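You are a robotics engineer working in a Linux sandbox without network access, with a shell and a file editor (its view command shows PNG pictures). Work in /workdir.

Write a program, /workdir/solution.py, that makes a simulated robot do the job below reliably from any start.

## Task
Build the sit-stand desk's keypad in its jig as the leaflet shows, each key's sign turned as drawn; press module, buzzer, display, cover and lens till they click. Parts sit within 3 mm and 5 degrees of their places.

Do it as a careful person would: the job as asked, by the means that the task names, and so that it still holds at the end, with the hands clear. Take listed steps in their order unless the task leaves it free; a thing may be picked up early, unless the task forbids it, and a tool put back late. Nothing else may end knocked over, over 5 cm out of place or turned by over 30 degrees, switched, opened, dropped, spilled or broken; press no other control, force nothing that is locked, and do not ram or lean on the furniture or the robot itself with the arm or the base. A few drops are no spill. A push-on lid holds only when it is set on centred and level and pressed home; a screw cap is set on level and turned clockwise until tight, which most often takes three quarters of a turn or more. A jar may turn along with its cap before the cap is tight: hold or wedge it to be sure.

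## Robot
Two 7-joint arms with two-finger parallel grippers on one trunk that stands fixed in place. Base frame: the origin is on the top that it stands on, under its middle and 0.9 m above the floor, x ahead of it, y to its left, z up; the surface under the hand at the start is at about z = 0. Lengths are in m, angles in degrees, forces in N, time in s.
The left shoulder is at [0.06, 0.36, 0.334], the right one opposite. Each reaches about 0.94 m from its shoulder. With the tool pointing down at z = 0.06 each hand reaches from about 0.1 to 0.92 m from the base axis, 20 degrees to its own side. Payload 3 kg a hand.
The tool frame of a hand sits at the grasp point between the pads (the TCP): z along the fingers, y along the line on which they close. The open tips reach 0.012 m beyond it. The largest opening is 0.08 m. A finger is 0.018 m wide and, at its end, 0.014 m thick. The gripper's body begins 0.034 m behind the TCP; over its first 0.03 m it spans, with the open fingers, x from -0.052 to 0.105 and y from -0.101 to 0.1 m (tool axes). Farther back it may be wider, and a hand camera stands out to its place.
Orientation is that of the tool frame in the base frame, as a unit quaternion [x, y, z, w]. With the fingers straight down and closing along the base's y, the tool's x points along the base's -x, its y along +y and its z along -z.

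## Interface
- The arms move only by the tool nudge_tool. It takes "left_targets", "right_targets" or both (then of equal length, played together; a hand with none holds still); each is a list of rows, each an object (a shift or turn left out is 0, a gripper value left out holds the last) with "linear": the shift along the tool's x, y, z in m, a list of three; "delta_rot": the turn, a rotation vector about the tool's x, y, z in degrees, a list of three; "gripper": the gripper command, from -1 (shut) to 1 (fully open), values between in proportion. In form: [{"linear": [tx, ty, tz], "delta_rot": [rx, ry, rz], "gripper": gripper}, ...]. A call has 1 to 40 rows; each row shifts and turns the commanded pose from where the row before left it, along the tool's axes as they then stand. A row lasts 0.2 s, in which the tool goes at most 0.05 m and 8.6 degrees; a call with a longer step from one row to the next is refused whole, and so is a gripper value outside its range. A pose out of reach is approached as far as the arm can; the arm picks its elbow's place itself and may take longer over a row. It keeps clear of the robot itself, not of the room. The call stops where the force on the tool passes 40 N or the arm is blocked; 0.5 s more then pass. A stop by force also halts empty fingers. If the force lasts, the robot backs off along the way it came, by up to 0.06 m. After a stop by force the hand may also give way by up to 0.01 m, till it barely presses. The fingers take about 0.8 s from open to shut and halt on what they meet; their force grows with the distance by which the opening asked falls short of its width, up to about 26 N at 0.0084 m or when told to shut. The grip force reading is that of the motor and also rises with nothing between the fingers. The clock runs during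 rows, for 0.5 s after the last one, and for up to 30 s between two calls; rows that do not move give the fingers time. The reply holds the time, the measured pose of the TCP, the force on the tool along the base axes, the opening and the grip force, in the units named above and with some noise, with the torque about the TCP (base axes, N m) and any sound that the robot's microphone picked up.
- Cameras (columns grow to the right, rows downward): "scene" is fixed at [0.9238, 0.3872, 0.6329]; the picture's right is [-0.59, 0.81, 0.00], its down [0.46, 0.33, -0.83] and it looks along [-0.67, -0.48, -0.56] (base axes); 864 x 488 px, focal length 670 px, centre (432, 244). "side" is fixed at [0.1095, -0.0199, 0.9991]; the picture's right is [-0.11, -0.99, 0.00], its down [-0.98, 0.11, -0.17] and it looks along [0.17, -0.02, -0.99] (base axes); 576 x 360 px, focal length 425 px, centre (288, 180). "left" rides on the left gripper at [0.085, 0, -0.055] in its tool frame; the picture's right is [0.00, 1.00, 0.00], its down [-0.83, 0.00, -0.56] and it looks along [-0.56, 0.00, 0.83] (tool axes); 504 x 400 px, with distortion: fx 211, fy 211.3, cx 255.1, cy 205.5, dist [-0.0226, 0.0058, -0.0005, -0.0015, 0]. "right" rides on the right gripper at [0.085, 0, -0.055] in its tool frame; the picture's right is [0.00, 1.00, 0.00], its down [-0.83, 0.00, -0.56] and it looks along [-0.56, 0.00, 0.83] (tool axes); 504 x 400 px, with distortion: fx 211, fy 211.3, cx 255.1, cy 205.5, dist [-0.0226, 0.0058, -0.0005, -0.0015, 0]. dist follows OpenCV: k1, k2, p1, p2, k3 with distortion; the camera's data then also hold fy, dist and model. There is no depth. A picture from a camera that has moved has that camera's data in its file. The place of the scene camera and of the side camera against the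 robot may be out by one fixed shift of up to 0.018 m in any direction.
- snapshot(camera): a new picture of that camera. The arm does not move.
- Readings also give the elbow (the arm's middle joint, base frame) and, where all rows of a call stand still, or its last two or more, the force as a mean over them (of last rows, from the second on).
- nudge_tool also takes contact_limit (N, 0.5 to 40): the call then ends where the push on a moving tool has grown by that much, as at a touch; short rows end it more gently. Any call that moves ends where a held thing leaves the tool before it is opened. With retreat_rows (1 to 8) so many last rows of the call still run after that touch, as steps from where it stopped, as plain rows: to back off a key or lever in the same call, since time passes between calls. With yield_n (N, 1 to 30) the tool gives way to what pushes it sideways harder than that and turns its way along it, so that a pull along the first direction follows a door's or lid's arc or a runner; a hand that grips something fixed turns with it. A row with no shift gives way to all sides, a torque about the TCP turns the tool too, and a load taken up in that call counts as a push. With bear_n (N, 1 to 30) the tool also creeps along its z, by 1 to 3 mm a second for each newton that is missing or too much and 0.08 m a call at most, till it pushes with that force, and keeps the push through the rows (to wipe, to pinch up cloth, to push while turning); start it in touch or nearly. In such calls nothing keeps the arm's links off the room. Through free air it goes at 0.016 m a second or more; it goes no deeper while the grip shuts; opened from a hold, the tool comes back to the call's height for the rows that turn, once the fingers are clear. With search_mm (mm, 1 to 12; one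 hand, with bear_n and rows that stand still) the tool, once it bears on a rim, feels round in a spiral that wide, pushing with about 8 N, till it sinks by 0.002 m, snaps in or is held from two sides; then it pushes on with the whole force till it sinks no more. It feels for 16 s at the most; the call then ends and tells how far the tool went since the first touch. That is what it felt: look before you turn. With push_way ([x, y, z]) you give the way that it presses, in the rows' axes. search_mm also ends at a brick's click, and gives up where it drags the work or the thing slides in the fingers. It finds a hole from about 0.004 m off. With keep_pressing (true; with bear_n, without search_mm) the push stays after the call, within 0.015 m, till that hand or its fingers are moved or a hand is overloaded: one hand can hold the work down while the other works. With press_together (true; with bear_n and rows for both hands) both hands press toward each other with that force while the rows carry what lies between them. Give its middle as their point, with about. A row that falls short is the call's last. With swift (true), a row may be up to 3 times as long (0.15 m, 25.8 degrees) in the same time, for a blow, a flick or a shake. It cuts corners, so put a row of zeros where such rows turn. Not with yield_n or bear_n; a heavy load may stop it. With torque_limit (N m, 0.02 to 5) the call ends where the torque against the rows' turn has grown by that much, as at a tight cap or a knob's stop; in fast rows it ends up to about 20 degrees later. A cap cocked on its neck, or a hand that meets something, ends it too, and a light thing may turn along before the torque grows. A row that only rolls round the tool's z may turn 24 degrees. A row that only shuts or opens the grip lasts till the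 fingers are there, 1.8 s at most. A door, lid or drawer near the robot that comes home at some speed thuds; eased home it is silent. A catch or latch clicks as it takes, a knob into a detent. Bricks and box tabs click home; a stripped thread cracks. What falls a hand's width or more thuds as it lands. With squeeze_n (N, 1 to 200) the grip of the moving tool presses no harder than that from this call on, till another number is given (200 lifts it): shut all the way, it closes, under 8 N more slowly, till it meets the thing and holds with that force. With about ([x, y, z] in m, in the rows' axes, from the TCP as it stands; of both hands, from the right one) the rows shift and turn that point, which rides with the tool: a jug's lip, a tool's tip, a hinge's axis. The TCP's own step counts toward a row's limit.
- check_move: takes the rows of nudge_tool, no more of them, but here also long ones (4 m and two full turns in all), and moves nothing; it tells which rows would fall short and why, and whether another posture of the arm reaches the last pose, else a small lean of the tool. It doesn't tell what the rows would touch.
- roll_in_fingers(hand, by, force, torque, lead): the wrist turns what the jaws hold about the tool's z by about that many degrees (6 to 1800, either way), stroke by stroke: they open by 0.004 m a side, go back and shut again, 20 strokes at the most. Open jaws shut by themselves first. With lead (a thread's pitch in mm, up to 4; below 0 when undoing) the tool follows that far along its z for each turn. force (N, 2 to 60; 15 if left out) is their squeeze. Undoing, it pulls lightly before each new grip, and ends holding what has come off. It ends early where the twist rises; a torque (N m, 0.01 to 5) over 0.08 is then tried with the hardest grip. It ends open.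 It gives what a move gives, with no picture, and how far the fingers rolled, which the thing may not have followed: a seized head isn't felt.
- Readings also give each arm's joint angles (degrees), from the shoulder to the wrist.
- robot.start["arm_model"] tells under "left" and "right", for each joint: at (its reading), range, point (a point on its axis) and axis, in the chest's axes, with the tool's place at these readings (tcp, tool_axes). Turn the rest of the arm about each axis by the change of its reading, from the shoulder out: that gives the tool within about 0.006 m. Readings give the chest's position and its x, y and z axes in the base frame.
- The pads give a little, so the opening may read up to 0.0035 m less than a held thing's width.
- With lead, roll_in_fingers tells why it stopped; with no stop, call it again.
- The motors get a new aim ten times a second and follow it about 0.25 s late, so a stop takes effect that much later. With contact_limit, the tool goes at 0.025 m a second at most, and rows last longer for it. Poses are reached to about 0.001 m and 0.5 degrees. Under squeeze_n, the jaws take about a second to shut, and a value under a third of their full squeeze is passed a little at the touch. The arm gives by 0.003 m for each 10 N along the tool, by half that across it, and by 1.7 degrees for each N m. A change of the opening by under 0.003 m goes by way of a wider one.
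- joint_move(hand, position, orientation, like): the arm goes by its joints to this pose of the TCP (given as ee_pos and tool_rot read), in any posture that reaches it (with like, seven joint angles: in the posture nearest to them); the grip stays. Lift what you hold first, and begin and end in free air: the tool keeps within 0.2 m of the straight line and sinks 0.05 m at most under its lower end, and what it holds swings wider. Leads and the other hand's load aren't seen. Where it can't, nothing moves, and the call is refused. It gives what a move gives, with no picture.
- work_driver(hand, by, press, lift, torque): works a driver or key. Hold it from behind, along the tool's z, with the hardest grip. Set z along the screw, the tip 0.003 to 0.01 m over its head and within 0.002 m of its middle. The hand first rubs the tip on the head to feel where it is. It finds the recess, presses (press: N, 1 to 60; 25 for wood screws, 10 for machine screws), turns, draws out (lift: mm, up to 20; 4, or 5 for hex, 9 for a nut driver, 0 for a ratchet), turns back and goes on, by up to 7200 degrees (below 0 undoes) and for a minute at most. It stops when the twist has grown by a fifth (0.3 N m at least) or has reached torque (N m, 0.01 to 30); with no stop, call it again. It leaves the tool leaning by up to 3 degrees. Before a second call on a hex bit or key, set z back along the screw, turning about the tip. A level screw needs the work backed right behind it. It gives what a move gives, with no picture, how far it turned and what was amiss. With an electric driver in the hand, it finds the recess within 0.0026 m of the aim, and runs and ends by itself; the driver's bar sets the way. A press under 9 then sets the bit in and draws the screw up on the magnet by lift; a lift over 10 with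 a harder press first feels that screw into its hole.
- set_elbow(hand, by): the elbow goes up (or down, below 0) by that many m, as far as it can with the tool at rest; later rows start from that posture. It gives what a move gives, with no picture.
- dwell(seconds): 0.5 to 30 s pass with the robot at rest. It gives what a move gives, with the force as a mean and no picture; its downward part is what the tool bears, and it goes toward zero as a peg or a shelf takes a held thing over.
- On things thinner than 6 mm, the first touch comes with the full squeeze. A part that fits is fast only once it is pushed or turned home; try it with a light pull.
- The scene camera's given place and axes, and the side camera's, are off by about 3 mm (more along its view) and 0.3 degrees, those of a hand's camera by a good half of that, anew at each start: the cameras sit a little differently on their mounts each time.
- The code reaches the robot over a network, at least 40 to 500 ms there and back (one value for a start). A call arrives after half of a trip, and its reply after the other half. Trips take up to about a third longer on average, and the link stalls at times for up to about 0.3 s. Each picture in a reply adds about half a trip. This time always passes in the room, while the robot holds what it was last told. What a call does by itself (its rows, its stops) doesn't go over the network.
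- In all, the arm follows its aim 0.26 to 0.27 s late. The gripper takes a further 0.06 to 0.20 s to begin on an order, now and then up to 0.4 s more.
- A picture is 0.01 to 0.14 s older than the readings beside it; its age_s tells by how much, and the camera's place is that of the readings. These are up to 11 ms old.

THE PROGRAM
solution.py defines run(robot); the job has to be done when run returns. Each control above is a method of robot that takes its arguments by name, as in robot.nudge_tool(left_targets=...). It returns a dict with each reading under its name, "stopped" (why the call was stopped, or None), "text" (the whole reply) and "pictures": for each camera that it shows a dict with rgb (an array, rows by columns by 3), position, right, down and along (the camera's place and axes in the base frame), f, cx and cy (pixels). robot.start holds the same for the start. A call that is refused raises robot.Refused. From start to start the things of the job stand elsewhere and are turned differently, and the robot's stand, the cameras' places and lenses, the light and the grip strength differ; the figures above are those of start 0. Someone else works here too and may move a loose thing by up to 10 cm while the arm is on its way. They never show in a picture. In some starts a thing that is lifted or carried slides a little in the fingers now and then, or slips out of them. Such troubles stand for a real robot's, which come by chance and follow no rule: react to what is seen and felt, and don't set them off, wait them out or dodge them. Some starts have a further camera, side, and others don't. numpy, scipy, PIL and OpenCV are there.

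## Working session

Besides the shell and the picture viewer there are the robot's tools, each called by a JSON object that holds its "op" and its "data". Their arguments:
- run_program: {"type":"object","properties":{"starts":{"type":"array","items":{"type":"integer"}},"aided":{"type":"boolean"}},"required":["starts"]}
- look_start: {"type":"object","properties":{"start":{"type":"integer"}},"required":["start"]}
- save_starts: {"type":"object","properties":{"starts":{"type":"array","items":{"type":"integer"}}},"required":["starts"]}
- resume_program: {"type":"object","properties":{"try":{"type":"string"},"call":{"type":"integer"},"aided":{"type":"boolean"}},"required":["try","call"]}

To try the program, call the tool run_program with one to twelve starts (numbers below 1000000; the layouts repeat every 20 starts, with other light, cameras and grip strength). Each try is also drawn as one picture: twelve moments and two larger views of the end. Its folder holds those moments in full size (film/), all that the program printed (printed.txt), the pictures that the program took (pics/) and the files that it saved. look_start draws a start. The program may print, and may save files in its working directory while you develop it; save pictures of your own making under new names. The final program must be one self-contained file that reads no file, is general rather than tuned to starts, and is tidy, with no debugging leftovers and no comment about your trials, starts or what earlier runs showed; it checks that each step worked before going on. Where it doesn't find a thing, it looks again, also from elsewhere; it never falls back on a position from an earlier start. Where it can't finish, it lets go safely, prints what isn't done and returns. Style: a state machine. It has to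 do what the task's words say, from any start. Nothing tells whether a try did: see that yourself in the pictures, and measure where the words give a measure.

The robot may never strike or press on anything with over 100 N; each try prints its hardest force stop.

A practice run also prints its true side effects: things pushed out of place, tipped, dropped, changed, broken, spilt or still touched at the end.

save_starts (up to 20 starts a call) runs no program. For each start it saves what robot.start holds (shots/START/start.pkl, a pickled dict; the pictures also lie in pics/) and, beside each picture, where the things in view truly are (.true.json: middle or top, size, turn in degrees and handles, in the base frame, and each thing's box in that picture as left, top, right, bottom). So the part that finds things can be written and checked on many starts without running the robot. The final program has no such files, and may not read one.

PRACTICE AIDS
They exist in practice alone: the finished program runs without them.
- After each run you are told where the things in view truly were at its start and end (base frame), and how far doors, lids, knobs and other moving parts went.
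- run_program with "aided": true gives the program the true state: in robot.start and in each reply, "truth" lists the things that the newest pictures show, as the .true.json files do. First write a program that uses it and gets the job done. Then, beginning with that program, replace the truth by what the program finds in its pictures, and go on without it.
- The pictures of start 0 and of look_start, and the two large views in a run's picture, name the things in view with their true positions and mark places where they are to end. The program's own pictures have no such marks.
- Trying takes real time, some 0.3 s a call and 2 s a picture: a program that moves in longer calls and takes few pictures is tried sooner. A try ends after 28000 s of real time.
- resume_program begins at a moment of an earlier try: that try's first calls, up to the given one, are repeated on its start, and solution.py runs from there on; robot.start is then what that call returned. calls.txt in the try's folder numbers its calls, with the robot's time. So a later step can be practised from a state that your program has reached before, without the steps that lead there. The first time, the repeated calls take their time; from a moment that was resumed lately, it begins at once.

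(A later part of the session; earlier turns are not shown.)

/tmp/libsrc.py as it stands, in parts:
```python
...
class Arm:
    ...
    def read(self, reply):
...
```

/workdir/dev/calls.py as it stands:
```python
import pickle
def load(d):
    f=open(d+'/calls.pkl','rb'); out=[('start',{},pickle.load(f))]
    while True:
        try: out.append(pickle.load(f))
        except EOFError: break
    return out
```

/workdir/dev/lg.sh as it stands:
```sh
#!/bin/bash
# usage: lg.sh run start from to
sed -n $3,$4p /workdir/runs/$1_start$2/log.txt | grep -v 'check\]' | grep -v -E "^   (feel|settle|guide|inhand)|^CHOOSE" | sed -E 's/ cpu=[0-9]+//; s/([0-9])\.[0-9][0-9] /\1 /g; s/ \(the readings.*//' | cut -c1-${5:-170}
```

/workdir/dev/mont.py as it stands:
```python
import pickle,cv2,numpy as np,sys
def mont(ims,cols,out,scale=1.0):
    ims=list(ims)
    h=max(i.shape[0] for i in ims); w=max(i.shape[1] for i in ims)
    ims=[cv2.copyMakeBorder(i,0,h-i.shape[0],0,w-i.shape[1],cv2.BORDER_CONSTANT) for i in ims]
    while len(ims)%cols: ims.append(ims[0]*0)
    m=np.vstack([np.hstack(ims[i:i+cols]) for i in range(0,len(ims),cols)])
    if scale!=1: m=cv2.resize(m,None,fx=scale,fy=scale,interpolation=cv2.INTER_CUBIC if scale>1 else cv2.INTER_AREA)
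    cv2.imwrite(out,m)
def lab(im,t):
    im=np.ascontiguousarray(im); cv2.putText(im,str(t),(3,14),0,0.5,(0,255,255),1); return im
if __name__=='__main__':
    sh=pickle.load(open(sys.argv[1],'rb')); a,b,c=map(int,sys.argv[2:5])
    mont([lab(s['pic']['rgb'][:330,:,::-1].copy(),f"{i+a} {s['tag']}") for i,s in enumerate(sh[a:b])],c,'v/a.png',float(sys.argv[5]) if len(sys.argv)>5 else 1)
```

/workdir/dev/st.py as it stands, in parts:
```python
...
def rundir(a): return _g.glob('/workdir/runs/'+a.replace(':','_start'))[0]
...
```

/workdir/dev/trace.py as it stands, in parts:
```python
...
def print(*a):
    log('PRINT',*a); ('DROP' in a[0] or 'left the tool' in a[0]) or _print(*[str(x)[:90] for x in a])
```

```bash
cd /workdir; cat dev/st.py; cat dev/look.py; cat dev/tr.py; cat dev/trace.py
```

```text
# bench from a run's states.pkl
exec(open('/workdir/dev/lib.py').read())
from calls import load
ALL={s.kind.name:s.kind for s in STEPS}
def states(d):
    f=open(d+'/states.pkl','rb'); out=[]
    while True:
        try: out.append(pickle.load(f))
        except EOFError: return out
def rundir(a): return _g.glob('/workdir/runs/'+a.replace(':','_start'))[0]
class Rb: start=pickle.load(open('/workdir/shots/0/start.pkl','rb'))
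def bench_at(d,n):
    s=[s for s in states(d) if s[0]<=n][-1]; b=Bench()
    b.loose=[Thing(ALL[k],p,sc) for k,p,sc in s[2]]
    b.built={STEPS[i]:Thing(STEPS[i].kind,p) for i,p in s[3].items()}; b.jig=s[4]
    b.mat,b.leaflet,*b.risers=[Block(v['pose'],v['half'],v['round']) for v in s[5]]
    arms=[Arm(Rb,'right',[]),Arm(Rb,'left',[])]
    for a,(e,o,w,*k) in zip(arms,s[6]): a.mount.contrast=(k or [48.0])[0]; a.pose=a.aim=a.rest; a.mount.error=e; a.mount.offsets=[o]*99; a.mount.white=w
    return b,arms
def view_at(c,i,arms):
    n,kw,r=c[i]; side=kw['camera']; j=max(k for k in range(i) if side+'_ee_pos' in c[k][2] and c[k][0]!='check_move')
    return View(r['pictures'][side],tool_of(c[j][2],side),c[j][2][side+'_opening'],arms[side=='left'].mount)
def why(b,pts,but=None):
    names={id(TABLE):'table',id(b.mat):'mat'}
    for i,bl in enumerate(b.obstacles(but)):
        d=bl.distance(pts)
        if d.min()<0.0004: print('    hits',names.get(id(bl),i),np.round(bl.pose[:3,3]*1e3),np.round(bl.half*1e3),'by %.1f'%(d.min()*1e3),'at',np.round(pts[d.argmin()]*1e3))
exec(open('/workdir/dev/surv.py').read().split("def job")[0])
def setup(a):
    d=rundir(a); c=load(d); first=states(d)[0][0]; b,arms=bench_at(d,first); V=[]
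    for side,arm in zip(('right','left'),arms):
        own=[view_at(c,i,arms) for i in [i for i in range(10,first) if c[i][0]=='snapshot' and c[i][1]['camera']==side][:9]]
        arm.mount.balance(own); V+=own
    truth=list({(t['name'],tuple(t['centre'])):t for n,kw,r in c[1:first] for t in r.get('truth') or [] if t['name'] in TR}.values())
    return d,c,b,arms,V,truth
def true_pose(kind,truth,xy):
    x=min([t for t in truth if TR[t['name']] is kind],key=lambda t:np.hypot(t['centre'][0]-xy[0],t['centre'][1]-xy[1])); print('  truth',x['centre'],x['yaw'],x['tilt'])
    return kind.shape.resting(np.array(x['centre']),turn(Z,x['yaw']),x['foot_top_z'][0]+MM)
rows=[]
def row(V,kind,P,h):
    r=[draw(v,[(s,P)],centre=apply(P,kind.shape.centre),half=h,z=120//h) for v in V[:3] for s in (None,kind.shape)]
    rows.append(np.hstack(r+[r[0]*0]*(6-len(r))))
if __name__=='__main__':
  for a,kind,xy,span in (('038:63',None,None,(163,172)),('037:73',DOME,(.17,.444),(353,362)),('037:150',DISPLAY,(.167,.246),None),('038:75',DISPLAY,(.263,.325),None),('038:75',ARROW,(.189,-.205),None)):
    d,c,b,arms,V,truth=setup(a); print(a)
    if kind is None:
        L=open(d+'/log.txt').read().split('\n'); k=next(i for i,l in enumerate(L) if l.startswith('INSPECT #163')); print(L[k-1],'\n',L[k+1]); kind=DOME; xy=np.array(L[k-1].split('grasp')[1].split()[:2],float)*MM
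    P=true_pose(kind,truth,xy)
    W=[view_at(c,i,arms) for i in range(*span) if c[i][0]=='snapshot'] if span else best_views(apply(P,kind.shape.centre),V)
    for R in lookalikes(kind):
        f=fit_shape(kind.shape,kind.shape.turned(P,R),W,(2,2,.2,.02,.02,6),(3,2,1.5)); print('   ',pp(f.pose),'%.2f'%f.score,f.count,'ev %.1f'%f.evidence,'tint %.2f'%colour_share(kind,f.pose,W),'sunk %.1f'%(1e3*min(bl.distance(apply(f.pose,kind.shape.skin)).min() for bl in b.ground())))
    row(W,kind,P,20 if kind is DOME else 40)
  cv2.imwrite('v/m.png',np.vstack(rows))
# truth track: python3 dev/tr.py 040:103 145 260 board [name2 ...]
exec(open('/workdir/dev/st.py').read())
c=load(rundir(sys.argv[1])); last={}
for i in range(int(sys.argv[2]),min(len(c),int(sys.argv[3])+1)):
    for name in sys.argv[4:]:
        s=[([round(v*1e3) for v in t['centre']],round(t['yaw']),t['tilt'],[round(v*1e3) for v in t['foot_top_z']]) for t in c[i][2].get('truth') or [] if name in t['name']]
        new=[x for x in s if not any(np.abs(np.subtract(x[0],y[0])).max()<2 and abs(x[2]-y[2])<3 for y in last.get(name,[]))]
        if new: print(i,name,*new); last[name]=last.get(name,[])[-5:]+new


# ================= development only: logs the states
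def pp(P): return ' '.join('%.2f'%v for v in np.r_[P[:3,3]*1e3,turn_of(P[:3,:3]@turn(Z,-yaw_of(P)))[:2],yaw_of(P)])
def _wrap(cls,name,after=None,before=None):
    f=getattr(cls,name)
    def g(*a,**k):
        b=before(*a,**k) if before else None
        r=f(*a,**k)
        if after: after(r,b,*a,**k)
        return r
    setattr(cls,name,g)
def _state_before(name):
    def f(job):
        globals()['JOB']=job
        log(f'{name} #{REC._n} t={REC.clock} cpu={_time.process_time():.0f} {job.arm.side} {job.step.kind.name if job.step else ""}')
        if name in('CHOOSE_GRASP','NEXT_STEP'):
            _pickle.dump((REC._n,name,[(t.kind.name,t.pose,t.score) for t in job.bench.loose],{STEPS.index(s):t.pose for s,t in job.bench.built.items()},job.bench.jig,[vars(b) for b in (job.bench.mat,job.bench.leaflet,*job.bench.risers)],[(a.mount.error,np.median(a.mount.offsets,axis=0),a.mount.white,a.mount.contrast) for a in job.arms]),_STATES); _STATES.flush()
    return f
_STATES=open('states.pkl','wb')
for _s in State:
    if _s is not State.END: _wrap(Job,_s.name.lower(),before=_state_before(_s.name))
_wrap(Job,'choose_grasp',after=lambda r,b,j: r in(State.PICK,State.INSPECT) and log('   plan',j.plan.arm.side,j.plan.thing.kind.name,'direct' if j.plan.seat is not None else 'shift','cost %.1f'%j.plan.cost,'open %.0f'%(j.plan.opening*1e3),'grasp',pp(j.plan.grasp@make_pose(rotation=DOWN))))
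_wrap(Job,'calibrate',after=lambda r,b,j: log('   jig',pp(r),j.arm.mount.error*[1e3,1e3,1e3,1,1,1,1e2]))
_wrap(Bench,'add',after=lambda r,b,s,t: log('   found',t.kind.name,pp(t.pose),'%.2f'%t.score))
_wrap(Bench,'measure',before=lambda s,t,v:t.pose,after=lambda r,b,s,t,v: log('   measure',t.kind.name,pp(t.pose),'%.2f'%t.score,'moved %.1f'%(np.linalg.norm(t.pose[:3,3]-b[:3,3])*1e3),len(v)))
_wrap(Bench,'drop_vanished',before=lambda s,v:list(s.loose),after=lambda r,b,s,v:[log('   vanished',t.kind.name,pp(t.pose)) for t in b if t not in s.loose])
_wrap(Bench,'measure_placed',after=lambda r,b,s,st,v: log('   placed',st.kind.name,pp(inverse(s.place_of(st))@r.pose),'%.2f'%r.score,len(v)))
_wrap(Bench,'line_up',after=lambda r,b,s,g,v,bl:[log('   guide',g.name,pp(inverse(s.jig)@t.pose)) for t in s.built.values() if t.kind is g])
def _z(j):
    if j.held and j.plan.seat is not None and _STATE_NOW()=='insert': return pp(inverse(j.bench.place_of(j.step))@j.arm.pose@j.grip@inverse(j.plan.seat)@j.step.pose)
    return pp(j.arm.pose@make_pose(rotation=DOWN))
def _STATE_NOW():
    import sys
    f=sys._getframe()
    while f:
        if f.f_code.co_name=='insert': return 'insert'
        f=f.f_back
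for _n in('feel','bear'):
    _wrap(Arm,_n,after=lambda r,b,a,*x,_n=_n,**k: log('  ',_n,r,x[0] if _n=='bear' else '',k or '',_z(JOB),a.force))
_wrap(Arm,'settle',after=lambda r,b,a,g,**k: log('   settle',np.round((a.pose[:3,3]-g[:3,3])*1e3,1),'%.1f'%gap_between(a.pose,g)[1]))
_wrap(Arm,'grip',after=lambda r,b,a: log('   closed %.1f'%(a.opening*1e3)))
_wrap(Job,'unwind',before=lambda j:(pp(j.arm.pose@make_pose(rotation=DOWN)),np.round(j.arm.joints)),after=lambda r,b,j: log('   unwound',j.arm.side,*b,'->',pp(j.arm.pose@make_pose(rotation=DOWN)),np.round(j.arm.joints)))
_fit=fit_shape
def fit_shape(shape,start,views,freedom,*a,**k):
    r=_fit(shape,start,views,freedom,*a,**k)
    if freedom[1]==0.2: _G.append((r,views[0]))
    return r
_G=[]
def _grip(r,b,j,v):
    if _G:
        for f in (_G[0][0],max((g[0] for g in _G[1:]),key=lambda f:f.score)):
            c=j.held.kind.shape.centre; e=v.tool@j.grip
            log('   inhand',np.round(v.tool[:3,:3].T@(apply(f.pose,c)-apply(e,c))*1e3,1),np.round(v.tool[:3,:3].T@turn_of(f.pose[:3,:3]@e[:3,:3].T),1),'%.2f'%f.score,f.count)
    _G.clear()
_wrap(Job,'measure_held',after=_grip)
_print=print
def print(*a):
    log('PRINT',*a); ('DROP' in a[0] or 'left the tool' in a[0]) or _print(*[str(x)[:90] for x in a])
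```

```bash
cd /workdir; for s in 100 102 105; do echo "=== $s"; dev/lg.sh 040 $s 30 125 200 | grep -v -E "^   unwound|set_e"; done
```

```text
=== 100
   plan right circuit board direct cost 0.4 open 64 grasp 429 85 27 0 0 89.56
INSPECT #146 t=171.8 right circuit board
   measure circuit board 429 85 16 0 0 -90 0 moved 0.1 2
   plan right circuit board direct cost -1.2 open 64 grasp 429 85 27 0 0 89.60
PICK #154 t=178.2 right circuit board
   closed 49.2
CARRY #163 t=190.4 right circuit board
   [165 nudge] stopped in row 5 (right hand): the held thing left the tool; the commanded pose is now the measured one
PRINT circuit board: stopped in row 5 (right hand): the held thing left the tool; the commanded pose is now the measured one
RECOVER #165 t=192.0 right circuit board
SEARCH #168 t=195.9 right circuit board
   found circuit board 373 46 20 -0 27 -89 0.70
   plan right radio module shift cost 2.2 open 19 grasp 331 103 25 21 -38 -150.91
INSPECT #177 t=200.2 right circuit board
   measure radio module 335 106 9 -0 0 27 0 moved 0.8 2
   plan right radio module shift cost 0.5 open 19 grasp 332 104 24 20 -38 -152.06
PICK #186 t=219.2 right circuit board
   closed 11.1
LAY_DOWN #195 t=235.4 right circuit board
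   plan right stand key shift cost 1.8 open 36 grasp 333 56 25 -4 -22 168.92
INSPECT #203 t=248.8 right circuit board
   measure stand key 351 52 8 0 -0 151 0 moved 0.3 2
   plan right stand key shift cost 0.0 open 35 grasp 333 56 25 -4 -22 168.60
PICK #212 t=280.9 right circuit board
   closed 21.5
LAY_DOWN #220 t=321.9 right circuit board
   plan right circuit board shift cost 1.3 open 59 grasp 374 46 27 0 0 90.19
INSPECT #228 t=330.2 right circuit board
   measure circuit board 373 46 20 -0 27 -89 0 moved 0.0 2
   vanished key dome 428 -50 8 0 -0 -0.00
SEARCH #236 t=339.2 right circuit board
   found key dome 309 63 23 -45 60 141 0.49
SEARCH #244 t=345.2 right circuit board
SEARCH #319 t=404.1 left circuit board
SEARCH #393 t=478.4 right circuit board
SEARCH #467 t=552.3 left circuit board
SEARCH #541 t=622.2 right circuit board
PRINT The circuit board is not to be found.
LEAVE #541 t=622.2 right circuit board
PRINT Not done: circuit board, radio module, buzzer, display, key dome, key dome, key dome, key dome, key frame, arrow key, arrow key, sit key, stand key, cover, lens
real s 1181 cpu s 233 calls 543
=== 102
PICK #132 t=198.8 right circuit board
   closed 49.4
CARRY #140 t=211.5 right circuit board
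   INJECT 8 8 [('circuit board', [0.231, 0.119, 0.023], -89.0, 30)]
PRINT circuit board: DROP
RECOVER #143 t=216.0 right circuit board
SEARCH #146 t=220.3 right circuit board
   found circuit board 230 118 21 -0 29 -89 0.88
   plan right key dome shift cost 0.4 open 30 grasp 149 57 22 0 0 -180.00
INSPECT #155 t=224.2 right circuit board
   measure key dome 149 57 9 0 0 0 0 moved 0.3 2
   plan right key dome shift cost -1.3 open 30 grasp 149 57 22 0 0 -180.00
PICK #164 t=240.4 right circuit board
   closed 14.3
LAY_DOWN #172 t=254.1 right circuit board
   plan right circuit board shift cost 1.3 open 58 grasp 230 118 30 0 0 90.55
INSPECT #180 t=264.9 right circuit board
   measure circuit board 230 118 21 -0 29 -89 0 moved 0.2 2
   plan right circuit board shift cost -0.3 open 58 grasp 230 118 30 0 0 90.47
PICK #189 t=272.8 right circuit board
   [198 nudge] stopped in row 2 (right hand): the force on the tool passed its limit at 40 N
   closed 12.8
PRINT circuit board: the fingers did not close on it
RECOVER #199 t=295.0 right circuit board
   plan right circuit board shift cost 1.7 open 58 grasp 230 103 30 0 0 90.47
INSPECT #201 t=296.0 right circuit board
   measure circuit board 228 121 21 0 31 -90 0 moved 3.0 2
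   plan right circuit board shift cost 0.2 open 58 grasp 229 106 28 0 0 89.95
PICK #209 t=302.1 right circuit board
   closed 25.6
PRINT circuit board: the fingers did not close on it
RECOVER #217 t=318.3 right circuit board
   plan right circuit board shift cost 1.7 open 58 grasp 229 136 28 0 0 89.95
INSPECT #219 t=319.7 right circuit board
   measure circuit board 234 122 19 0 26 -90 0 moved 6.5 2
   plan right circuit board shift cost 0.3 open 60 grasp 235 137 29 0 0 89.42
PICK #227 t=325.8 right circuit board
   [234 nudge] stopped in row 2 (right hand): the force on the tool passed its limit at 40 N
   closed 15.7
PRINT circuit board: the fingers did not close on it
RECOVER #235 t=343.1 right circuit board
   plan right circuit board shift cost 1.2 open 60 grasp 235 122 29 0 0 89.42
INSPECT #237 t=344.3 right circuit board
   measure circuit board 240 66 18 0 22 88 0 moved 56.5 2
   plan right circuit board shift cost 1.9 open 61 grasp 240 66 29 0 0 88.63
INSPECT #245 t=350.3 right circuit board
   measure circuit board 240 66 18 0 22 88 0 moved 0.4 2
   plan right circuit board shift cost 0.4 open 61 grasp 240 66 28 0 0 88.70
PICK #253 t=358.6 right circuit board
   closed 0.0
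PRINT circuit board: the fingers did not close on it
RECOVER #260 t=374.2 right circuit board
   plan right circuit board shift cost 2.3 open 61 grasp 240 81 28 0 0 88.70
INSPECT #262 t=375.6 right circuit board
   measure circuit board 263 68 12 0 7 97 0 moved 24.3 2
=== 105
   closed 49.8
CARRY #145 t=167.3 right circuit board
   INJECT 6 8 [('circuit board', [0.316, 0.101, 0.021], -90.0, 11)]
PRINT circuit board: DROP
RECOVER #148 t=170.7 right circuit board
SEARCH #151 t=174.4 right circuit board
   found circuit board 316 100 19 3 -9 -90 0.92
   plan right circuit board shift cost 3.9 open 63 grasp 316 145 32 0 0 89.33
INSPECT #160 t=178.3 right circuit board
   measure circuit board 316 100 19 3 -9 -90 0 moved 0.3 2
   plan right circuit board shift cost 2.3 open 63 grasp 316 145 32 0 0 89.25
PICK #169 t=193.7 right circuit board
   closed 22.5
PRINT circuit board: the fingers did not close on it
RECOVER #177 t=212.6 right circuit board
   plan right circuit board shift cost 4.3 open 63 grasp 316 130 32 0 0 89.25
INSPECT #184 t=222.1 right circuit board
   measure circuit board 316 100 19 3 -9 -90 0 moved 0.0 2
SEARCH #191 t=234.1 right circuit board
SEARCH #199 t=240.1 right circuit board
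SEARCH #274 t=296.3 left circuit board
SEARCH #348 t=362.5 right circuit board
   found circuit board 309 101 26 -0 -30 -89 0.41
   plan left circuit board shift cost 1.4 open 58 grasp 309 101 33 0 0 -89.79
INSPECT #423 t=436.0 left circuit board
   measure circuit board 309 101 26 -0 -30 -89 0 moved 0.0 2
SEARCH #431 t=453.8 left circuit board
   found circuit board 309 44 24 0 -33 89 0.41
   plan left circuit board shift cost 1.8 open 57 grasp 308 29 34 0 0 -90.63
INSPECT #440 t=459.3 left circuit board
   measure circuit board 309 44 24 1 -37 90 0 moved 0.6 2
RECONSIDER #447 t=470.0 left circuit board
PRINT circuit board: there is no way to take it
SEARCH #452 t=479.3 left circuit board
SEARCH #460 t=483.3 left circuit board
   found circuit board 309 44 25 0 -39 89 0.64
RECONSIDER #535 t=541.4 right circuit board
PRINT circuit board: there is no way to take it
SEARCH #540 t=572.9 right circuit board
SEARCH #548 t=577.3 right circuit board
SEARCH #622 t=633.5 left circuit board
SEARCH #696 t=701.4 right circuit board
SEARCH #770 t=770.1 left circuit board
   found circuit board 310 101 26 -0 -29 -89 0.41
   plan right circuit board shift cost 1.5 open 58 grasp 309 101 33 0 0 90.03
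INSPECT #845 t=840.3 right circuit board
   measure circuit board 310 101 26 -0 -29 -89 0 moved 0.0 2
SEARCH #853 t=859.9 right circuit board
SEARCH #861 t=866.2 right circuit board
PRINT The circuit board is not to be found.
LEAVE #861 t=866.2 right circuit board
PRINT Not done: circuit board, radio module, buzzer, display, key dome, key dome, key dome, key dome, key frame, arrow key, arrow key, sit key, stand key, cover, lens
real s 1476 cpu s 303 calls 863
```

```bash
cd /workdir; grep -h "left the tool\|not in the fingers\|has slid" runs/03[0-9]_*/log.txt | grep PRINT | sed -E 's/stopped in row [0-9]+ \((left|right) hand\)//' | cut -c1-70 | sort | uniq -c | sort -rn; ls -d runs/03[0-9]_* | wc -l; cat dev/recorder.py; cat dev/mk.sh dev/mki.sh dev/build.sh
```

```text
      6 PRINT key dome: : the held thing left the tool; the commanded pose is 
      3 PRINT cover: : the held thing left the tool; the commanded pose is now
      2 PRINT circuit board: : the held thing left the tool; the commanded pos
      2 PRINT arrow key: : the held thing left the tool; the commanded pose is
      1 PRINT sit key: : the held thing left the tool; the commanded pose is n
      1 PRINT radio module: it has slid in the fingers
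      1 PRINT lens: : the held thing left the tool; the commanded pose is now 
      1 PRINT key frame: it has slid in the fingers
      1 PRINT key frame: : the held thing left the tool; the commanded pose is
      1 PRINT display: it has slid in the fingers
      1 PRINT display: : the held thing left the tool; the commanded pose is n
54


# ================= development only
import pickle as _pickle, traceback as _tb, time as _time
_LOG = open('log.txt', 'w', buffering=1) if not globals().get('_OFFLINE') else None
def log(*a):
    _print(*[np.round(x, 4).tolist() if isinstance(x, np.ndarray) else (round(float(x), 4) if isinstance(x, float) else x) for x in a], file=_LOG)
class _Rec:
    def __init__(s, robot):
        s._r = robot; s.start = robot.start; s.Refused = robot.Refused; s._n = 0; s.clock = 0
        s._f = open('calls.pkl', 'wb'); _pickle.dump(robot.start, s._f)
    def __getattr__(s, name):
        def call(**kw):
            r = getattr(s._r, name)(**kw); s._n += 1
            _pickle.dump((name, kw, r), s._f); s._f.flush()
            lines = [l for l in r['text'].split('\n') if not l.startswith(('left_', 'right_', 'chest', 'clock', 'taken', 'head pan', 'left joints', 'right joints'))]
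            lines = [l for l in lines if 'changed by as much' not in l and not l.startswith('stops so far')]
            if lines and name != 'snapshot' and not (name == 'check_move' and 'short' not in r['text']):
                log(f'   [{s._n} {name[:5]}]', ' | '.join(lines)[:(130 if name == 'check_move' else 260)])
            s.last = r; s.clock = r.get('clock', s.clock)
            if r.get('truth'): s.truth = r['truth']
            return r
        return call
_run = run
def run(robot):
    rec = _Rec(robot); t0 = _time.time(); c0 = _time.process_time()
    globals()['REC'] = rec
    try:
        _run(rec)
    except Exception:
        log(_tb.format_exc()); _print(_tb.format_exc()[-600:])
    log('real s', round(_time.time() - t0), 'cpu s', round(_time.process_time() - c0), 'calls', rec._n)
#!/bin/bash
cd /workdir; dev/build.sh src/[a-z]_*.py dev/trace.py dev/recorder.py
#!/bin/bash
cd /workdir; dev/build.sh src/[a-z]_*.py dev/inject.py dev/trace.py dev/recorder.py
#!/bin/bash
# usage: build.sh [files after the library...]
cd /workdir; cat "$@" > solution.py; python3 -m py_compile solution.py && wc -l solution.py
```

```bash
cd /workdir; python3 dev/tr.py 040:100 160 260 "circuit" "stand" module; echo; python3 dev/tr.py 040:102 140 324 "circuit"; echo; python3 dev/tr.py 040:105 140 460 circuit; echo; python3 dev/tr.py 040:103 140 260 circuit;  dev/lg.sh 040 103 30 135 150 | grep -v -E "^   unwound|set_e|^RECOVER|^INSPECT"; for s in 99 106; do dev/lg.sh 040 $s 33 58 150| grep -v -E "^   unwound|set_e|^RECOVER|^INSPECT"; done
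```

```text
160 circuit ([430, 85, 19], -90, 0, [16, 21])
160 stand ([352, 53, 16], 153, 0, [8, 25])
160 module ([336, 106, 13], -151, 0, [8, 18])
163 circuit ([429, 84, 31], -90, 0, [28, 33])
165 circuit ([375, 46, 22], -89, 28, [8, 36])
195 circuit ([377, 46, 24], -90, 32, [8, 39])
195 module ([337, 106, 25], -152, 0, [20, 30])
198 circuit ([377, 46, 21], -90, 27, [8, 35])
198 module ([356, -218, 26], 60, 0, [21, 32])
199 module ([355, -219, 18], 60, 0, [13, 23])
200 module ([355, -220, 13], 60, 0, [8, 18])
218 stand ([352, 51, 16], 155, 1, [8, 25])
220 circuit ([381, 45, 26], -90, 41, [8, 45])
220 stand ([352, 51, 28], 156, 0, [20, 37])
223 circuit ([402, 45, 33], -90, 95, [8, 58])
223 stand ([384, -102, 29], 108, 1, [21, 38])
224 stand ([384, -101, 22], 108, 1, [13, 30])
226 circuit ([415, 45, 18], -91, 179, [15, 20])
226 stand ([385, -100, 16], 108, 0, [8, 25])

140 circuit ([380, 235, 30], -90, 0, [28, 33])
142 circuit ([231, 119, 23], -89, 30, [8, 37])
197 circuit ([239, 119, 22], -90, 27, [8, 35])
198 circuit ([245, 120, 28], -91, 48, [8, 49])
199 circuit ([230, 121, 23], -90, 31, [8, 38])
215 circuit ([236, 121, 21], -89, 26, [8, 34])
216 circuit ([238, 122, 24], -89, 35, [8, 41])
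217 circuit ([236, 123, 21], -90, 26, [8, 34])
233 circuit ([243, 122, 20], -91, 23, [8, 32])
234 circuit ([249, 124, 26], -91, 41, [8, 44])
235 circuit ([242, 124, 20], -91, 22, [8, 32])
259 circuit ([257, 126, 15], -83, 7, [8, 23])

140 circuit ([430, 185, 19], -90, 0, [16, 21])
145 circuit ([429, 186, 31], -90, 0, [28, 33])
147 circuit ([316, 101, 21], -90, 11, [8, 34])
175 circuit ([312, 101, 21], -90, 13, [8, 34])
176 circuit ([310, 101, 24], -90, 25, [8, 40])
177 circuit ([308, 102, 27], -89, 38, [8, 45])

140 circuit ([430, 185, 19], -90, 0, [16, 21])
145 circuit ([429, 185, 31], -90, 0, [28, 33])
147 circuit ([291, 82, 25], -88, 9, [19, 32])
179 circuit ([290, 82, 31], -88, 5, [26, 36])
182 circuit ([256, 79, 26], -89, 19, [14, 37])
221 circuit ([256, 79, 27], -89, 16, [13, 41])
224 circuit ([259, 67, 46], -91, 18, [12, 81])
228 circuit ([260, 63, 53], -92, 22, [12, 95])
232 circuit ([261, 61, 58], -93, 25, [12, 104])
236 circuit ([262, 58, 63], -94, 28, [12, 115])
240 circuit ([264, 54, 68], -95, 32, [12, 125])
244 circuit ([198, -172, 11], -142, 0, [8, 13])
   closed 49.4
CARRY #145 t=175.9 right circuit board
   INJECT 7 8 [('circuit board', [0.291, 0.082, 0.025], -88.0, 9)]
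PRINT circuit board: DROP
SEARCH #151 t=183.5 right circuit board
   found circuit board 290 82 23 -0 9 -88 0.91
   plan right key frame shift cost 0.4 open 18 grasp 330 59 24 0 0 -174.09
   measure key frame 331 59 8 0 0 96 0 moved 0.6 2
   plan right key frame shift cost -1.4 open 18 grasp 331 59 24 0 0 -173.98
PICK #169 t=202.2 right circuit board
   closed 6.9
LAY_DOWN #179 t=215.6 right circuit board
   plan right circuit board shift cost 0.4 open 64 grasp 291 82 30 -0 9 91.35
   measure circuit board 290 82 23 -0 9 -88 0 moved 0.0 2
SEARCH #195 t=232.7 right circuit board
   found circuit board 256 79 23 1 -19 -89 0.87
   plan right display shift cost 0.7 open 38 grasp 280 191 22 0 0 37.00
   measure display 280 191 8 -0 0 37 0 moved 0.2 2
   plan right display shift cost -1.0 open 38 grasp 280 191 22 -0 -0 37.04
PICK #213 t=254.6 right circuit board
   closed 23.3
LAY_DOWN #221 t=266.1 right circuit board
   [224 nudge] stopped in row 5 (right hand): the force on the tool passed its limit at 46 N
PRINT circuit board: stopped in row 5 (right hand): the force on the tool passed its limit at 46 N
LAY_DOWN #225 t=269.2 right circuit board
   [228 nudge] stopped in row 4 (right hand): the force on the tool passed its limit at 53 N
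PRINT circuit board: stopped in row 4 (right hand): the force on the tool passed its limit at 53 N
LAY_DOWN #229 t=272.1 right circuit board
   [232 nudge] stopped in row 4 (right hand): the force on the tool passed its limit at 42 N
PRINT circuit board: stopped in row 4 (right hand): the force on the tool passed its limit at 42 N
LAY_DOWN #233 t=274.9 right circuit board
   [236 nudge] stopped in row 4 (right hand): the force on the tool passed its limit at 42 N
PRINT circuit board: stopped in row 4 (right hand): the force on the tool passed its limit at 42 N
LAY_DOWN #237 t=277.8 right circuit board
   [240 nudge] stopped in row 4 (right hand): the force on the tool passed its limit at 44 N
PRINT circuit board: stopped in row 4 (right hand): the force on the tool passed its limit at 44 N
LAY_DOWN #241 t=280.7 right circuit board
   plan right circuit board shift cost 1.2 open 62 grasp 256 79 30 0 0 90.16
   measure circuit board 256 79 23 1 -19 -89 0 moved 0.0 2
SEARCH #256 t=294.9 right circuit board
SEARCH #264 t=301.3 right circuit board
   vanished arrow key 243 -185 9 -0 0 -33.77
   found circuit board 197 -171 8 0 -0 -141 0.85
   found arrow key 257 -199 8 0 -0 -50 0.64
   plan left circuit board shift cost 12.4 open 64 grasp 197 -171 21 -0 -0 -141.70
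   measure circuit board 197 -171 8 0 -0 -141 0 moved 0.4 2
   plan left circuit board shift cost 10.6 open 64 grasp 197 -171 21 -0 -0 -141.89
PICK #349 t=381.2 left circuit board
   closed 49.7
LAY_DOWN #359 t=395.4 left circuit board
   plan left circuit board shift cost 12.1 open 64 grasp 355 200 21 0 -0 -0.11
   measure circuit board 355 200 8 0 0 -0 0 moved 0.2 2
   plan left circuit board direct cost 0.4 open 64 grasp 355 200 21 0 0 -0.06
PICK #381 t=423.3 left circuit board
   closed 49.3
CARRY #146 t=201.7 right circuit board
   INJECT 3 8 [('circuit board', [0.421, 0.179, 0.019], -90.0, 0), ('blue assembly board', [0.335, 0.05, 0.008], -90.0, 0)]
PRINT circuit board: DROP
SEARCH #152 t=210.1 right circuit board
   found circuit board 421 178 16 0 0 -90 0.82
   plan right circuit board direct cost 0.6 open 64 grasp 421 178 27 0 0 89.95
   measure circuit board 421 178 16 0 0 -90 0 moved 0.2 2
   plan right circuit board direct cost -1.0 open 64 grasp 421 178 27 0 0 89.69
PICK #171 t=226.5 right circuit board
   closed 49.3
CARRY #179 t=238.9 right circuit board
INSERT #182 t=241.5 right circuit board
CARRY #145 t=215.5 right circuit board
   INJECT 3 8 [('circuit board', [0.427, 0.081, 0.019], -90.0, 0), ('blue assembly board', [0.335, -0.05, 0.008], -90.0, 0)]
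PRINT circuit board: DROP
SEARCH #151 t=223.4 right circuit board
   found circuit board 426 81 16 0 0 -90 0.87
   plan right circuit board direct cost 0.4 open 64 grasp 426 81 27 0 0 89.96
   measure circuit board 426 81 17 0 0 -90 0 moved 0.5 2
   plan right circuit board direct cost -1.2 open 64 grasp 426 81 28 0 0 89.95
PICK #170 t=240.7 right circuit board
   closed 49.4
CARRY #181 t=257.6 right circuit board
```

```bash
cd /workdir; cat dev/surv.py | head -40; cat dev/lib.py; cat > dev/pic.py <<'EOF'
# python3 dev/pic.py RUN:START call call ... -> v/m.png (snapshots at or after these calls)
exec(open('/workdir/dev/st.py').read())
ims=[]
for a in sys.argv[1:]:
    if ':' in a: c=load(rundir(a)); continue
    i=next(i for i in range(int(a),len(c)) if c[i][0]=='snapshot'); im=np.array(list(c[i][2]['pictures'].values())[0]['rgb'])[:,:,::-1].copy()
    cv2.putText(im,str(i),(5,20),0,0.7,(0,0,255),2); ims.append(im)
while len(ims)%3: ims.append(ims[0]*0)
cv2.imwrite('/workdir/v/m.png',np.vstack([np.hstack(ims[i:i+3]) for i in range(0,len(ims),3)]))
EOF
python3 dev/pic.py 040:100 168 172 228 040:102 146 180 040:105 151 160 040:103 150 155
```

```text
# survey and inspections replayed against the truth: python3 dev/surv.py OUT run:start ...
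exec(open('/workdir/dev/st.py').read())
import re, multiprocessing as mp
cv2.setNumThreads(1)
TR={'circuit board':BOARD,'radio module':MODULE,'buzzer':BUZZER,'height display':DISPLAY,'key dome':DOME,'key frame':FRAME,'arrow keycap':ARROW,'sit keycap':SIT,'stand keycap':STAND,'keypad cover':COVER,'display lens':LENS}
def judge(t,truth):
    T=[x for x in truth if TR.get(x['name']) is t.kind]
    if not T: return '?'
    x=min(T,key=lambda x:np.linalg.norm(t.centre-x['centre'])); e=np.linalg.norm(t.centre-x['centre']-MM*Z)*1e3; dt=abs(tilt_of(t.pose)-x['tilt'])
    dy=abs(wrap(yaw_of(t.pose)-x['yaw'],t.kind.period)) if t.kind.period and x['tilt']<45 else 0
    return '' if e<3 and dt<12 and dy<8 else 'BAD %s %s e%.1f tilt %.0f/%d dy%.0f s%.2f'%(t.kind.name,np.round(t.centre*1e3),e,tilt_of(t.pose),x['tilt'],dy,t.score)
def job(a):
    d=rundir(a); c=load(d); first=states(d)[0][0]; b,arms=bench_at(d,first); V=[]; out=[]
    for side,arm in zip(('right','left'),arms):
        own=[view_at(c,i,arms) for i in [i for i in range(10,first) if c[i][0]=='snapshot' and c[i][1]['camera']==side][:9]]
        arm.mount.balance(own); V+=own
    truth=list({(t['name'],tuple(t['centre'])):t for n,kw,r in c[1:first] for t in r.get('truth') or [] if t['name'] in TR}.values())
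    old=[judge(t,truth) for t in b.loose]+['missing '+k.name for k in b.missing()]
    b.loose=[]; b.risers=[]; b.search(V,b.missing())
    new=[judge(t,truth) for t in b.loose]+['missing '+k.name for k in b.missing()]
    out.append('%s survey old %s\n                 new %s min %.2f'%(a,[x for x in old if x],[x for x in new if x],min(t.score for t in b.loose)))
    L=open(d+'/log.txt').read().split('\n'); n=0
    for k,l in enumerate(L):
        m=re.match(r'INSPECT #(\d+)',l)
        if not m or not L[k-1].startswith('   plan') and not L[k-2].startswith('   plan'): continue
        pl=L[k-1] if L[k-1].startswith('   plan') else L[k-2]
        lo=int(m.group(1)); end=int(next(re.match(r'[A-Z_]+ #(\d+)',x).group(1) for x in L[k+1:] if re.match(r'[A-Z_]+ #',x)))
        idx=[i for i in range(lo+1,end+1) if c[i][0]=='snapshot']
        if not idx: continue
        bb,_=bench_at(d,lo); g=np.array(pl.split('grasp')[1].split()[:3],float)*MM
        t=min([t for t in bb.loose if t.kind.name in pl],key=lambda t:np.linalg.norm(t.centre-g),default=None)
        if t is None: continue
        truth=c[idx[-1]][2].get('truth') or []
        ba,_=bench_at(d,end); o=[x for x in ba.loose if x.kind is t.kind and np.linalg.norm(x.centre-t.centre)<0.04]
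        o=judge(min(o,key=lambda x:np.linalg.norm(x.centre-t.centre)),truth) if o else 'gone'
        bb.measure(t,[view_at(c,i,arms) for i in idx]); j=judge(t,truth) if t in bb.loose else 'gone'; n+=1
        if (o or j) and j!='?': out.append('     #%d old %s | new %s'%(lo,o,j))
    return '\n'.join(out)+'\n     %d inspections'%n
if __name__=='__main__':
    with mp.Pool(2) as p, open(sys.argv[1],'w',buffering=1) as f:
# offline access to the program's library
import glob as _g, pickle, sys, time
_OFFLINE=True
for _f in sorted(_g.glob('/workdir/src/[a-z]_*.py')):
    pass
_src=''.join(open(f).read() for f in sorted(_g.glob('/workdir/src/[a-z]_*.py')))
open('/tmp/libsrc.py','w').write(_src)
exec(compile(_src,'/tmp/libsrc.py','exec'))
sys.path.insert(0,'/workdir/dev')
from mont import mont, lab
NAMES={'circuit board':'board','radio module':'module','buzzer':'buzzer','height display':'display','key dome':'dome','key frame':'frame','arrow keycap':'arrow','sit keycap':'sit','stand keycap':'stand','keypad cover':'cover','display lens':'lens'}
def pp(P): return ' '.join('%.2f'%v for v in np.r_[P[:3,3]*1e3,turn_of(P[:3,:3]@turn(Z,-yaw_of(P)))[:2],yaw_of(P)])
def tool_of(r,side): return make_pose(r[side+'_ee_pos'],Rotation.from_quat(r[side+'_tool_rot']).as_matrix())
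def draw(view,items,centre=None,half=45,z=5,gain=1.6,blocks=()):
    """items: list of (shape,pose). zoomed crop with the model's edge points"""
    c=view.project(np.array([items[0][1][:3,3] if centre is None else centre]))[0]
    hx,hy=(half,half) if np.isscalar(half) else half
    M=np.array([[z,0,hx*z-z*c[0]],[0,z,hy*z-z*c[1]]],float)
    im=cv2.convertScaleAbs(cv2.warpAffine(view.rgb[:,:,::-1].copy(),M,(int(2*hx*z),int(2*hy*z)),flags=cv2.INTER_CUBIC),alpha=gain)
    for shape,pose in items:
        if shape is None: continue
        p,t=shape.seen_from(apply(inverse(pose),view.eye)); p=apply(pose,p)
        if not len(p): continue
        sh=view.shows(p,blocks)
        for (u,v),s in zip(view.project(p),sh):
            cv2.circle(im,(int(round((z*u+M[0,2]))),int(round(z*v+M[1,2]))),1,(0,0,255) if s else (255,0,0),-1)
    return im
```

View /workdir/v/m.png

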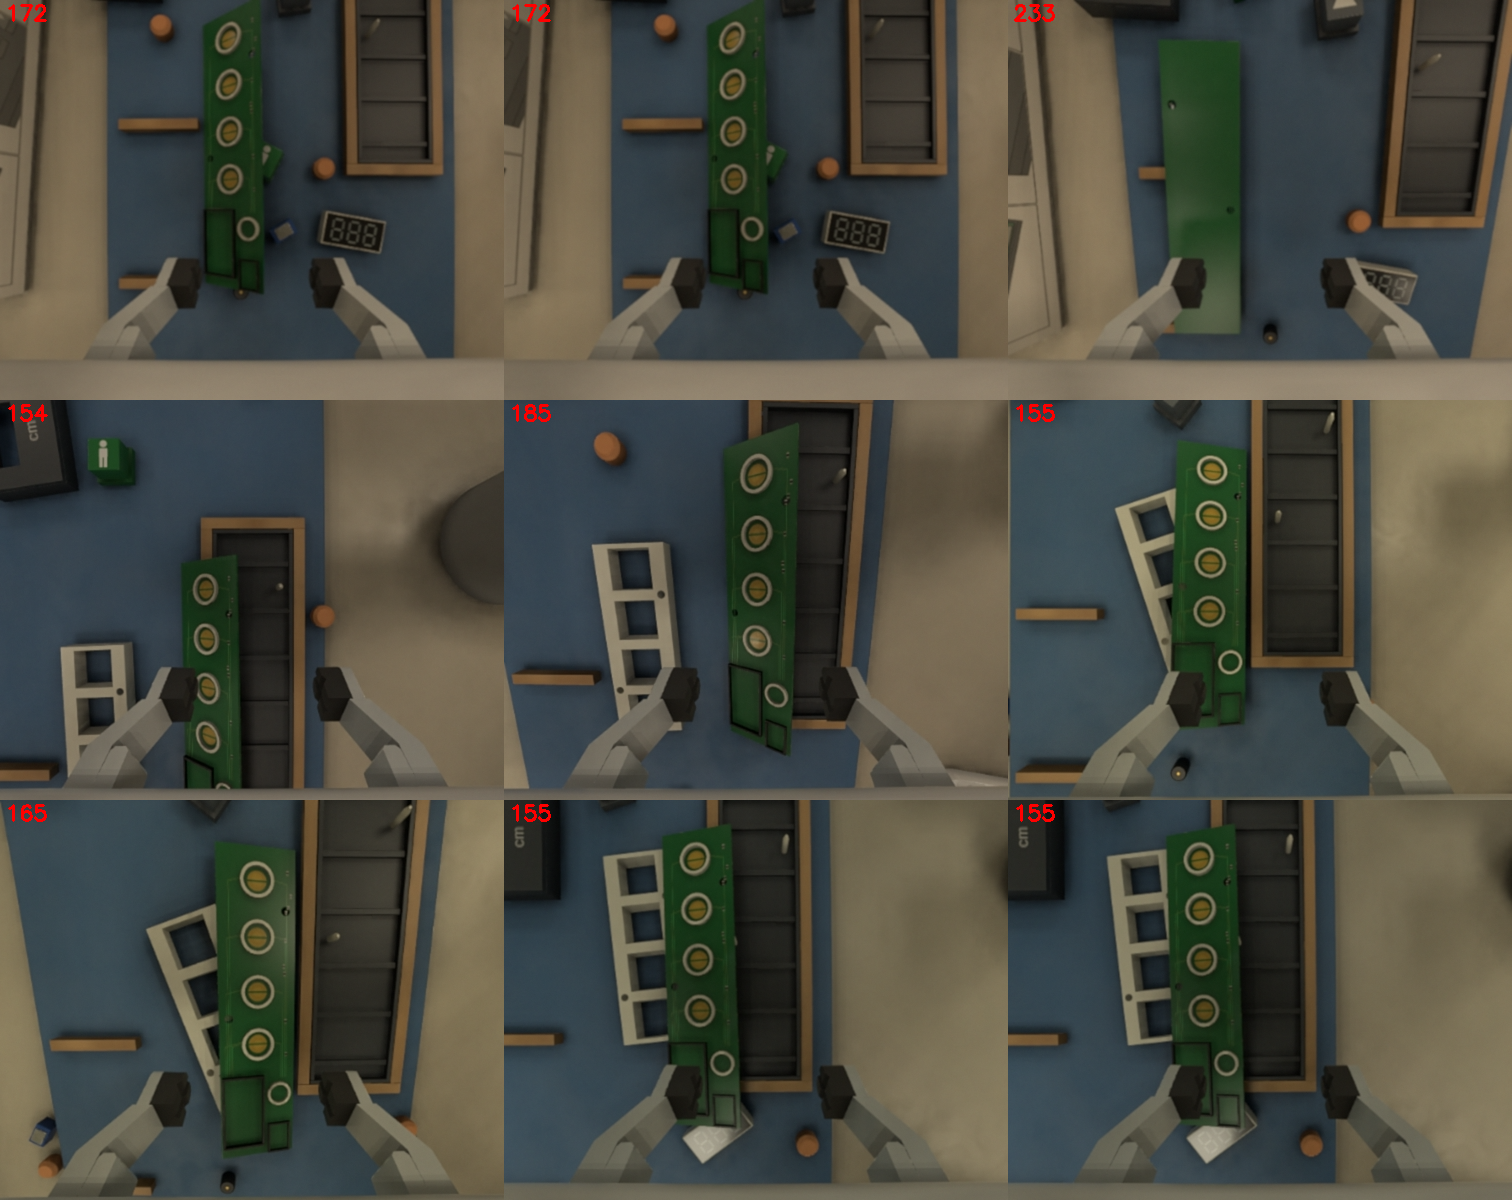

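```bash
cd /workdir; dev/lg.sh 040 99 300 345 170| grep -v -E "^   unwound|set_e|^RECOVER|^INSPECT"; python3 dev/tr.py 040:99 440 620 frame; dev/lg.sh 040 97 80 260 150| grep -v -E "^   unwound|set_e|^RECOVER|^INSPECT|^PICK"; python3 dev/tr.py 040:97 225 600 buzzer; ls runs/040_start97 runs/040_start97/film
```

```text
   closed 45.6
CARRY #555 t=685.6 left key frame
   INJECT 6 6 [('key frame', [0.287, 0.044, 0.023], -93.0, 27)]
PRINT key frame: DROP
SEARCH #561 t=693.7 left key frame
   found key frame 285 43 20 1 27 86 0.89
RECONSIDER #569 t=699.1 left key frame
PRINT key frame: there is no way to take it
SEARCH #574 t=718.1 left key frame
   found key frame 285 43 19 1 26 86 0.76
RECONSIDER #582 t=723.8 left key frame
PRINT key frame: there is no way to take it
SEARCH #587 t=745.8 left key frame
   found key frame 285 43 19 1 26 86 0.84
RECONSIDER #595 t=751.4 left key frame
PRINT key frame: there is no way to take it
SEARCH #600 t=770.5 left key frame
   found key frame 284 43 19 1 26 86 0.74
RECONSIDER #608 t=776.1 left key frame
PRINT key frame: there is no way to take it
SEARCH #613 t=793.3 left key frame
   found key frame 284 43 19 1 26 86 0.80
LEAVE #621 t=798.9 left key frame
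PRINT Not done: key frame, arrow key, arrow key, sit key, stand key, cover, lens
real s 1329 cpu s 135 calls 623
440 frame ([340, 85, 13], -90, 0, [8, 19])
555 frame ([339, 86, 26], -90, 0, [20, 31])
557 frame ([287, 44, 23], -93, 27, [8, 39])
CARRY #214 t=326.1 right buzzer
   INJECT 10 15 [('buzzer', [0.224, 0.025, 0.021], -135.0, 0)]
PRINT buzzer: DROP
SEARCH #220 t=336.3 right buzzer
   found buzzer 187 8 16 3 109 87 0.52
   plan right buzzer shift cost 13.9 open 28 grasp 195 6 26 14 41 -19.82
   measure buzzer 193 11 9 1 -118 91 0 moved 9.5 2
   plan right key dome shift cost 8.6 open 30 grasp 184 11 14 0 9 -3.58
   measure key dome 187 11 8 -6 -89 85 0 moved 0.6 2
   plan right key dome shift cost 7.1 open 30 grasp 183 11 14 0 9 -4.04
   closed 14.6
LAY_DOWN #255 t=446.3 right buzzer
SEARCH #262 t=463.0 right buzzer
   found key dome 333 119 9 -0 -0 -0 0.50
   plan right buzzer shift cost 5.1 open 21 grasp 184 11 15 -0 6 0.02
   measure buzzer 193 11 9 1 -118 91 0 moved 0.0 2
SEARCH #280 t=515.3 right buzzer
   found buzzer 193 142 26 64 -80 114 0.55
   plan right buzzer shift cost 5.5 open 25 grasp 189 139 32 11 -14 38.61
   measure buzzer 189 136 25 -43 62 139 0 moved 6.6 2
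   plan right buzzer shift cost 1.8 open 25 grasp 193 139 33 -21 31 34.55
   measure buzzer 189 136 25 -43 62 139 0 moved 0.0 2
SEARCH #306 t=547.3 right buzzer
   found buzzer 204 149 27 111 0 -179 0.54
   plan right buzzer shift cost 7.4 open 25 grasp 204 143 35 26 0 90.16
   measure buzzer 205 150 26 109 2 -178 0 moved 1.7 2
   plan right buzzer shift cost 5.2 open 25 grasp 205 144 35 25 0 91.19
   closed 0.0
PRINT buzzer: the fingers did not close on it
   [336 nudge] stopped in row 11 (right hand): the arm was blocked (arm near the robot's body); the commanded pose is now the measured one
PRINT buzzer: stopped in row 11 (right hand): the arm was blocked (arm near the robot's body); the commanded pose is now the measured one
   plan left buzzer shift cost 7.9 open 25 grasp 205 142 35 48 1 -88.81
   measure buzzer 206 151 26 112 5 -176 0 moved 1.0 2
   plan left buzzer shift cost 6.1 open 25 grasp 206 142 35 48 2 -87.05
   closed 0.0
PRINT buzzer: the fingers did not close on it
   plan right buzzer shift cost 9.6 open 25 grasp 206 142 35 48 2 -87.05
   measure buzzer 207 151 25 110 0 -179 0 moved 0.9 2
   plan right buzzer shift cost 7.5 open 25 grasp 207 142 35 49 0 -89.91
   closed 0.0
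PRINT buzzer: the fingers did not close on it
   plan right buzzer shift cost 10.5 open 25 grasp 207 147 32 0 0 90.09
   measure buzzer 211 146 22 -68 -0 -179 0 moved 7.3 2
   plan right buzzer shift cost 2.8 open 25 grasp 211 151 34 -10 -0 -89.59
   measure buzzer 208 145 20 -63 -1 -178 0 moved 4.1 2
   plan right buzzer shift cost 1.2 open 25 grasp 207 149 33 0 0 -88.24
   closed 0.0
PRINT buzzer: the fingers did not close on it
   plan right buzzer shift cost 2.9 open 25 grasp 207 151 35 -19 -0 91.76
   measure buzzer 207 141 20 -65 -2 -178 0 moved 3.8 2
   plan right buzzer shift cost 2.5 open 25 grasp 207 148 35 -19 -0 92.35
   closed 0.0
PRINT buzzer: the fingers did not close on it
   plan right buzzer shift cost 4.9 open 25 grasp 207 148 35 -25 -1 -87.65
   measure buzzer 188 160 3 1 -23 0 0 moved 31.9 2
   plan right buzzer shift cost 4.2 open 22 grasp 179 156 21 0 -0 -148.38
   measure buzzer 185 160 9 -179 -13 8 0 moved 7.3 2
   plan right display shift cost 0.4 open 60 grasp 205 158 22 -0 -0 -147.76
   measure display 205 159 8 0 -0 122 0 moved 0.6 2
   closed 45.1
LAY_DOWN #470 t=885.7 right buzzer
   plan right buzzer shift cost 21.3 open 25 grasp 186 160 15 -0 18 -179.63
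   measure buzzer 185 160 9 -179 -13 8 0 moved 0.0 2
SEARCH #486 t=911.1 right buzzer
SEARCH #491 t=920.1 right buzzer
   found buzzer 309 508 6 -89 -1 0 0.48
   plan left buzzer shift cost 8.4 open 25 grasp 309 514 16 -20 -0 90.93
   [572 nudge] stopped in row 30 (left hand): the force on the tool passed its limit at 42 N
PRINT buzzer: stopped in row 30 (left hand): the force on the tool passed its limit at 42 N
   plan left buzzer shift cost 8.0 open 25 grasp 309 514 16 -20 -0 90.93
   [577 nudge] stopped in row 5 (left hand): the force on the tool passed its limit at 45 N
PRINT buzzer: stopped in row 5 (left hand): the force on the tool passed its limit at 45 N
   plan left buzzer shift cost 8.0 open 25 grasp 309 514 16 -20 -0 90.93
   [582 nudge] stopped in row 5 (left hand): the force on the tool passed its limit at 54 N
PRINT buzzer: stopped in row 5 (left hand): the force on the tool passed its limit at 54 N
225 buzzer ([224, 25, 21], -135, 0, [16, 26])
runs/040_start97:
calls.pkl
calls.txt
film
film.png
log.txt
pics
printed.txt
solution.py
states.pkl

runs/040_start97/film:
00_0s.png
01_33s.png
02_63s.png
03_113s.png
04_146s.png
05_230s.png
06_291s.png
07_433s.png
08_557s.png
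09_771s.png
10_914s.png
11_1052s.png
```

```bash
cd /workdir; python3 dev/pic.py 040:97 220 226 230 572 040:99 561 566; python3 - <<'EOF'
import cv2,numpy as np,json,glob
a=cv2.imread('/workdir/v/m.png'); 
b=cv2.imread('/workdir/runs/040_start97/film/11_1052s.png'); print(b.shape)
b=cv2.resize(b,(a.shape[1],int(b.shape[0]*a.shape[1]/b.shape[1])))
cv2.imwrite('/workdir/v/m.png',np.vstack([a,b[:800]]))
import collections
for s in range(20):
    seen={}
    for f in glob.glob(f'/workdir/shots/{s}/pics/*.true.json'):
        T=json.load(open(f)); T=T if isinstance(T,list) else T.get('things',T)
        for t in T:
            if not any(k in t['name'] for k in ('key','circuit','module','buzzer','display','cover','jig','riser','shell')): seen[t['name']]=(np.round(np.array(t['centre'])*1e3).astype(int).tolist(),np.round(np.array(t.get('size',[0]))*1e3).astype(int).tolist(),round(t['yaw']))
    print(s,seen)
EOF
```

```text
(400, 640, 3)Traceback (most recent call last):
  File "/workdir/dev/pic.py", line 6, in <module>
    i=next(i for i in range(int(a),len(c)) if c[i][0]=='snapshot'); im=np.array(list(c[i][2]['pictures'].values())[0]['rgb'])[:,:,::-1].copy()
StopIteration
Traceback (most recent call last):
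  File "<stdin>", line 12, in <module>
KeyError: 'yaw'
```

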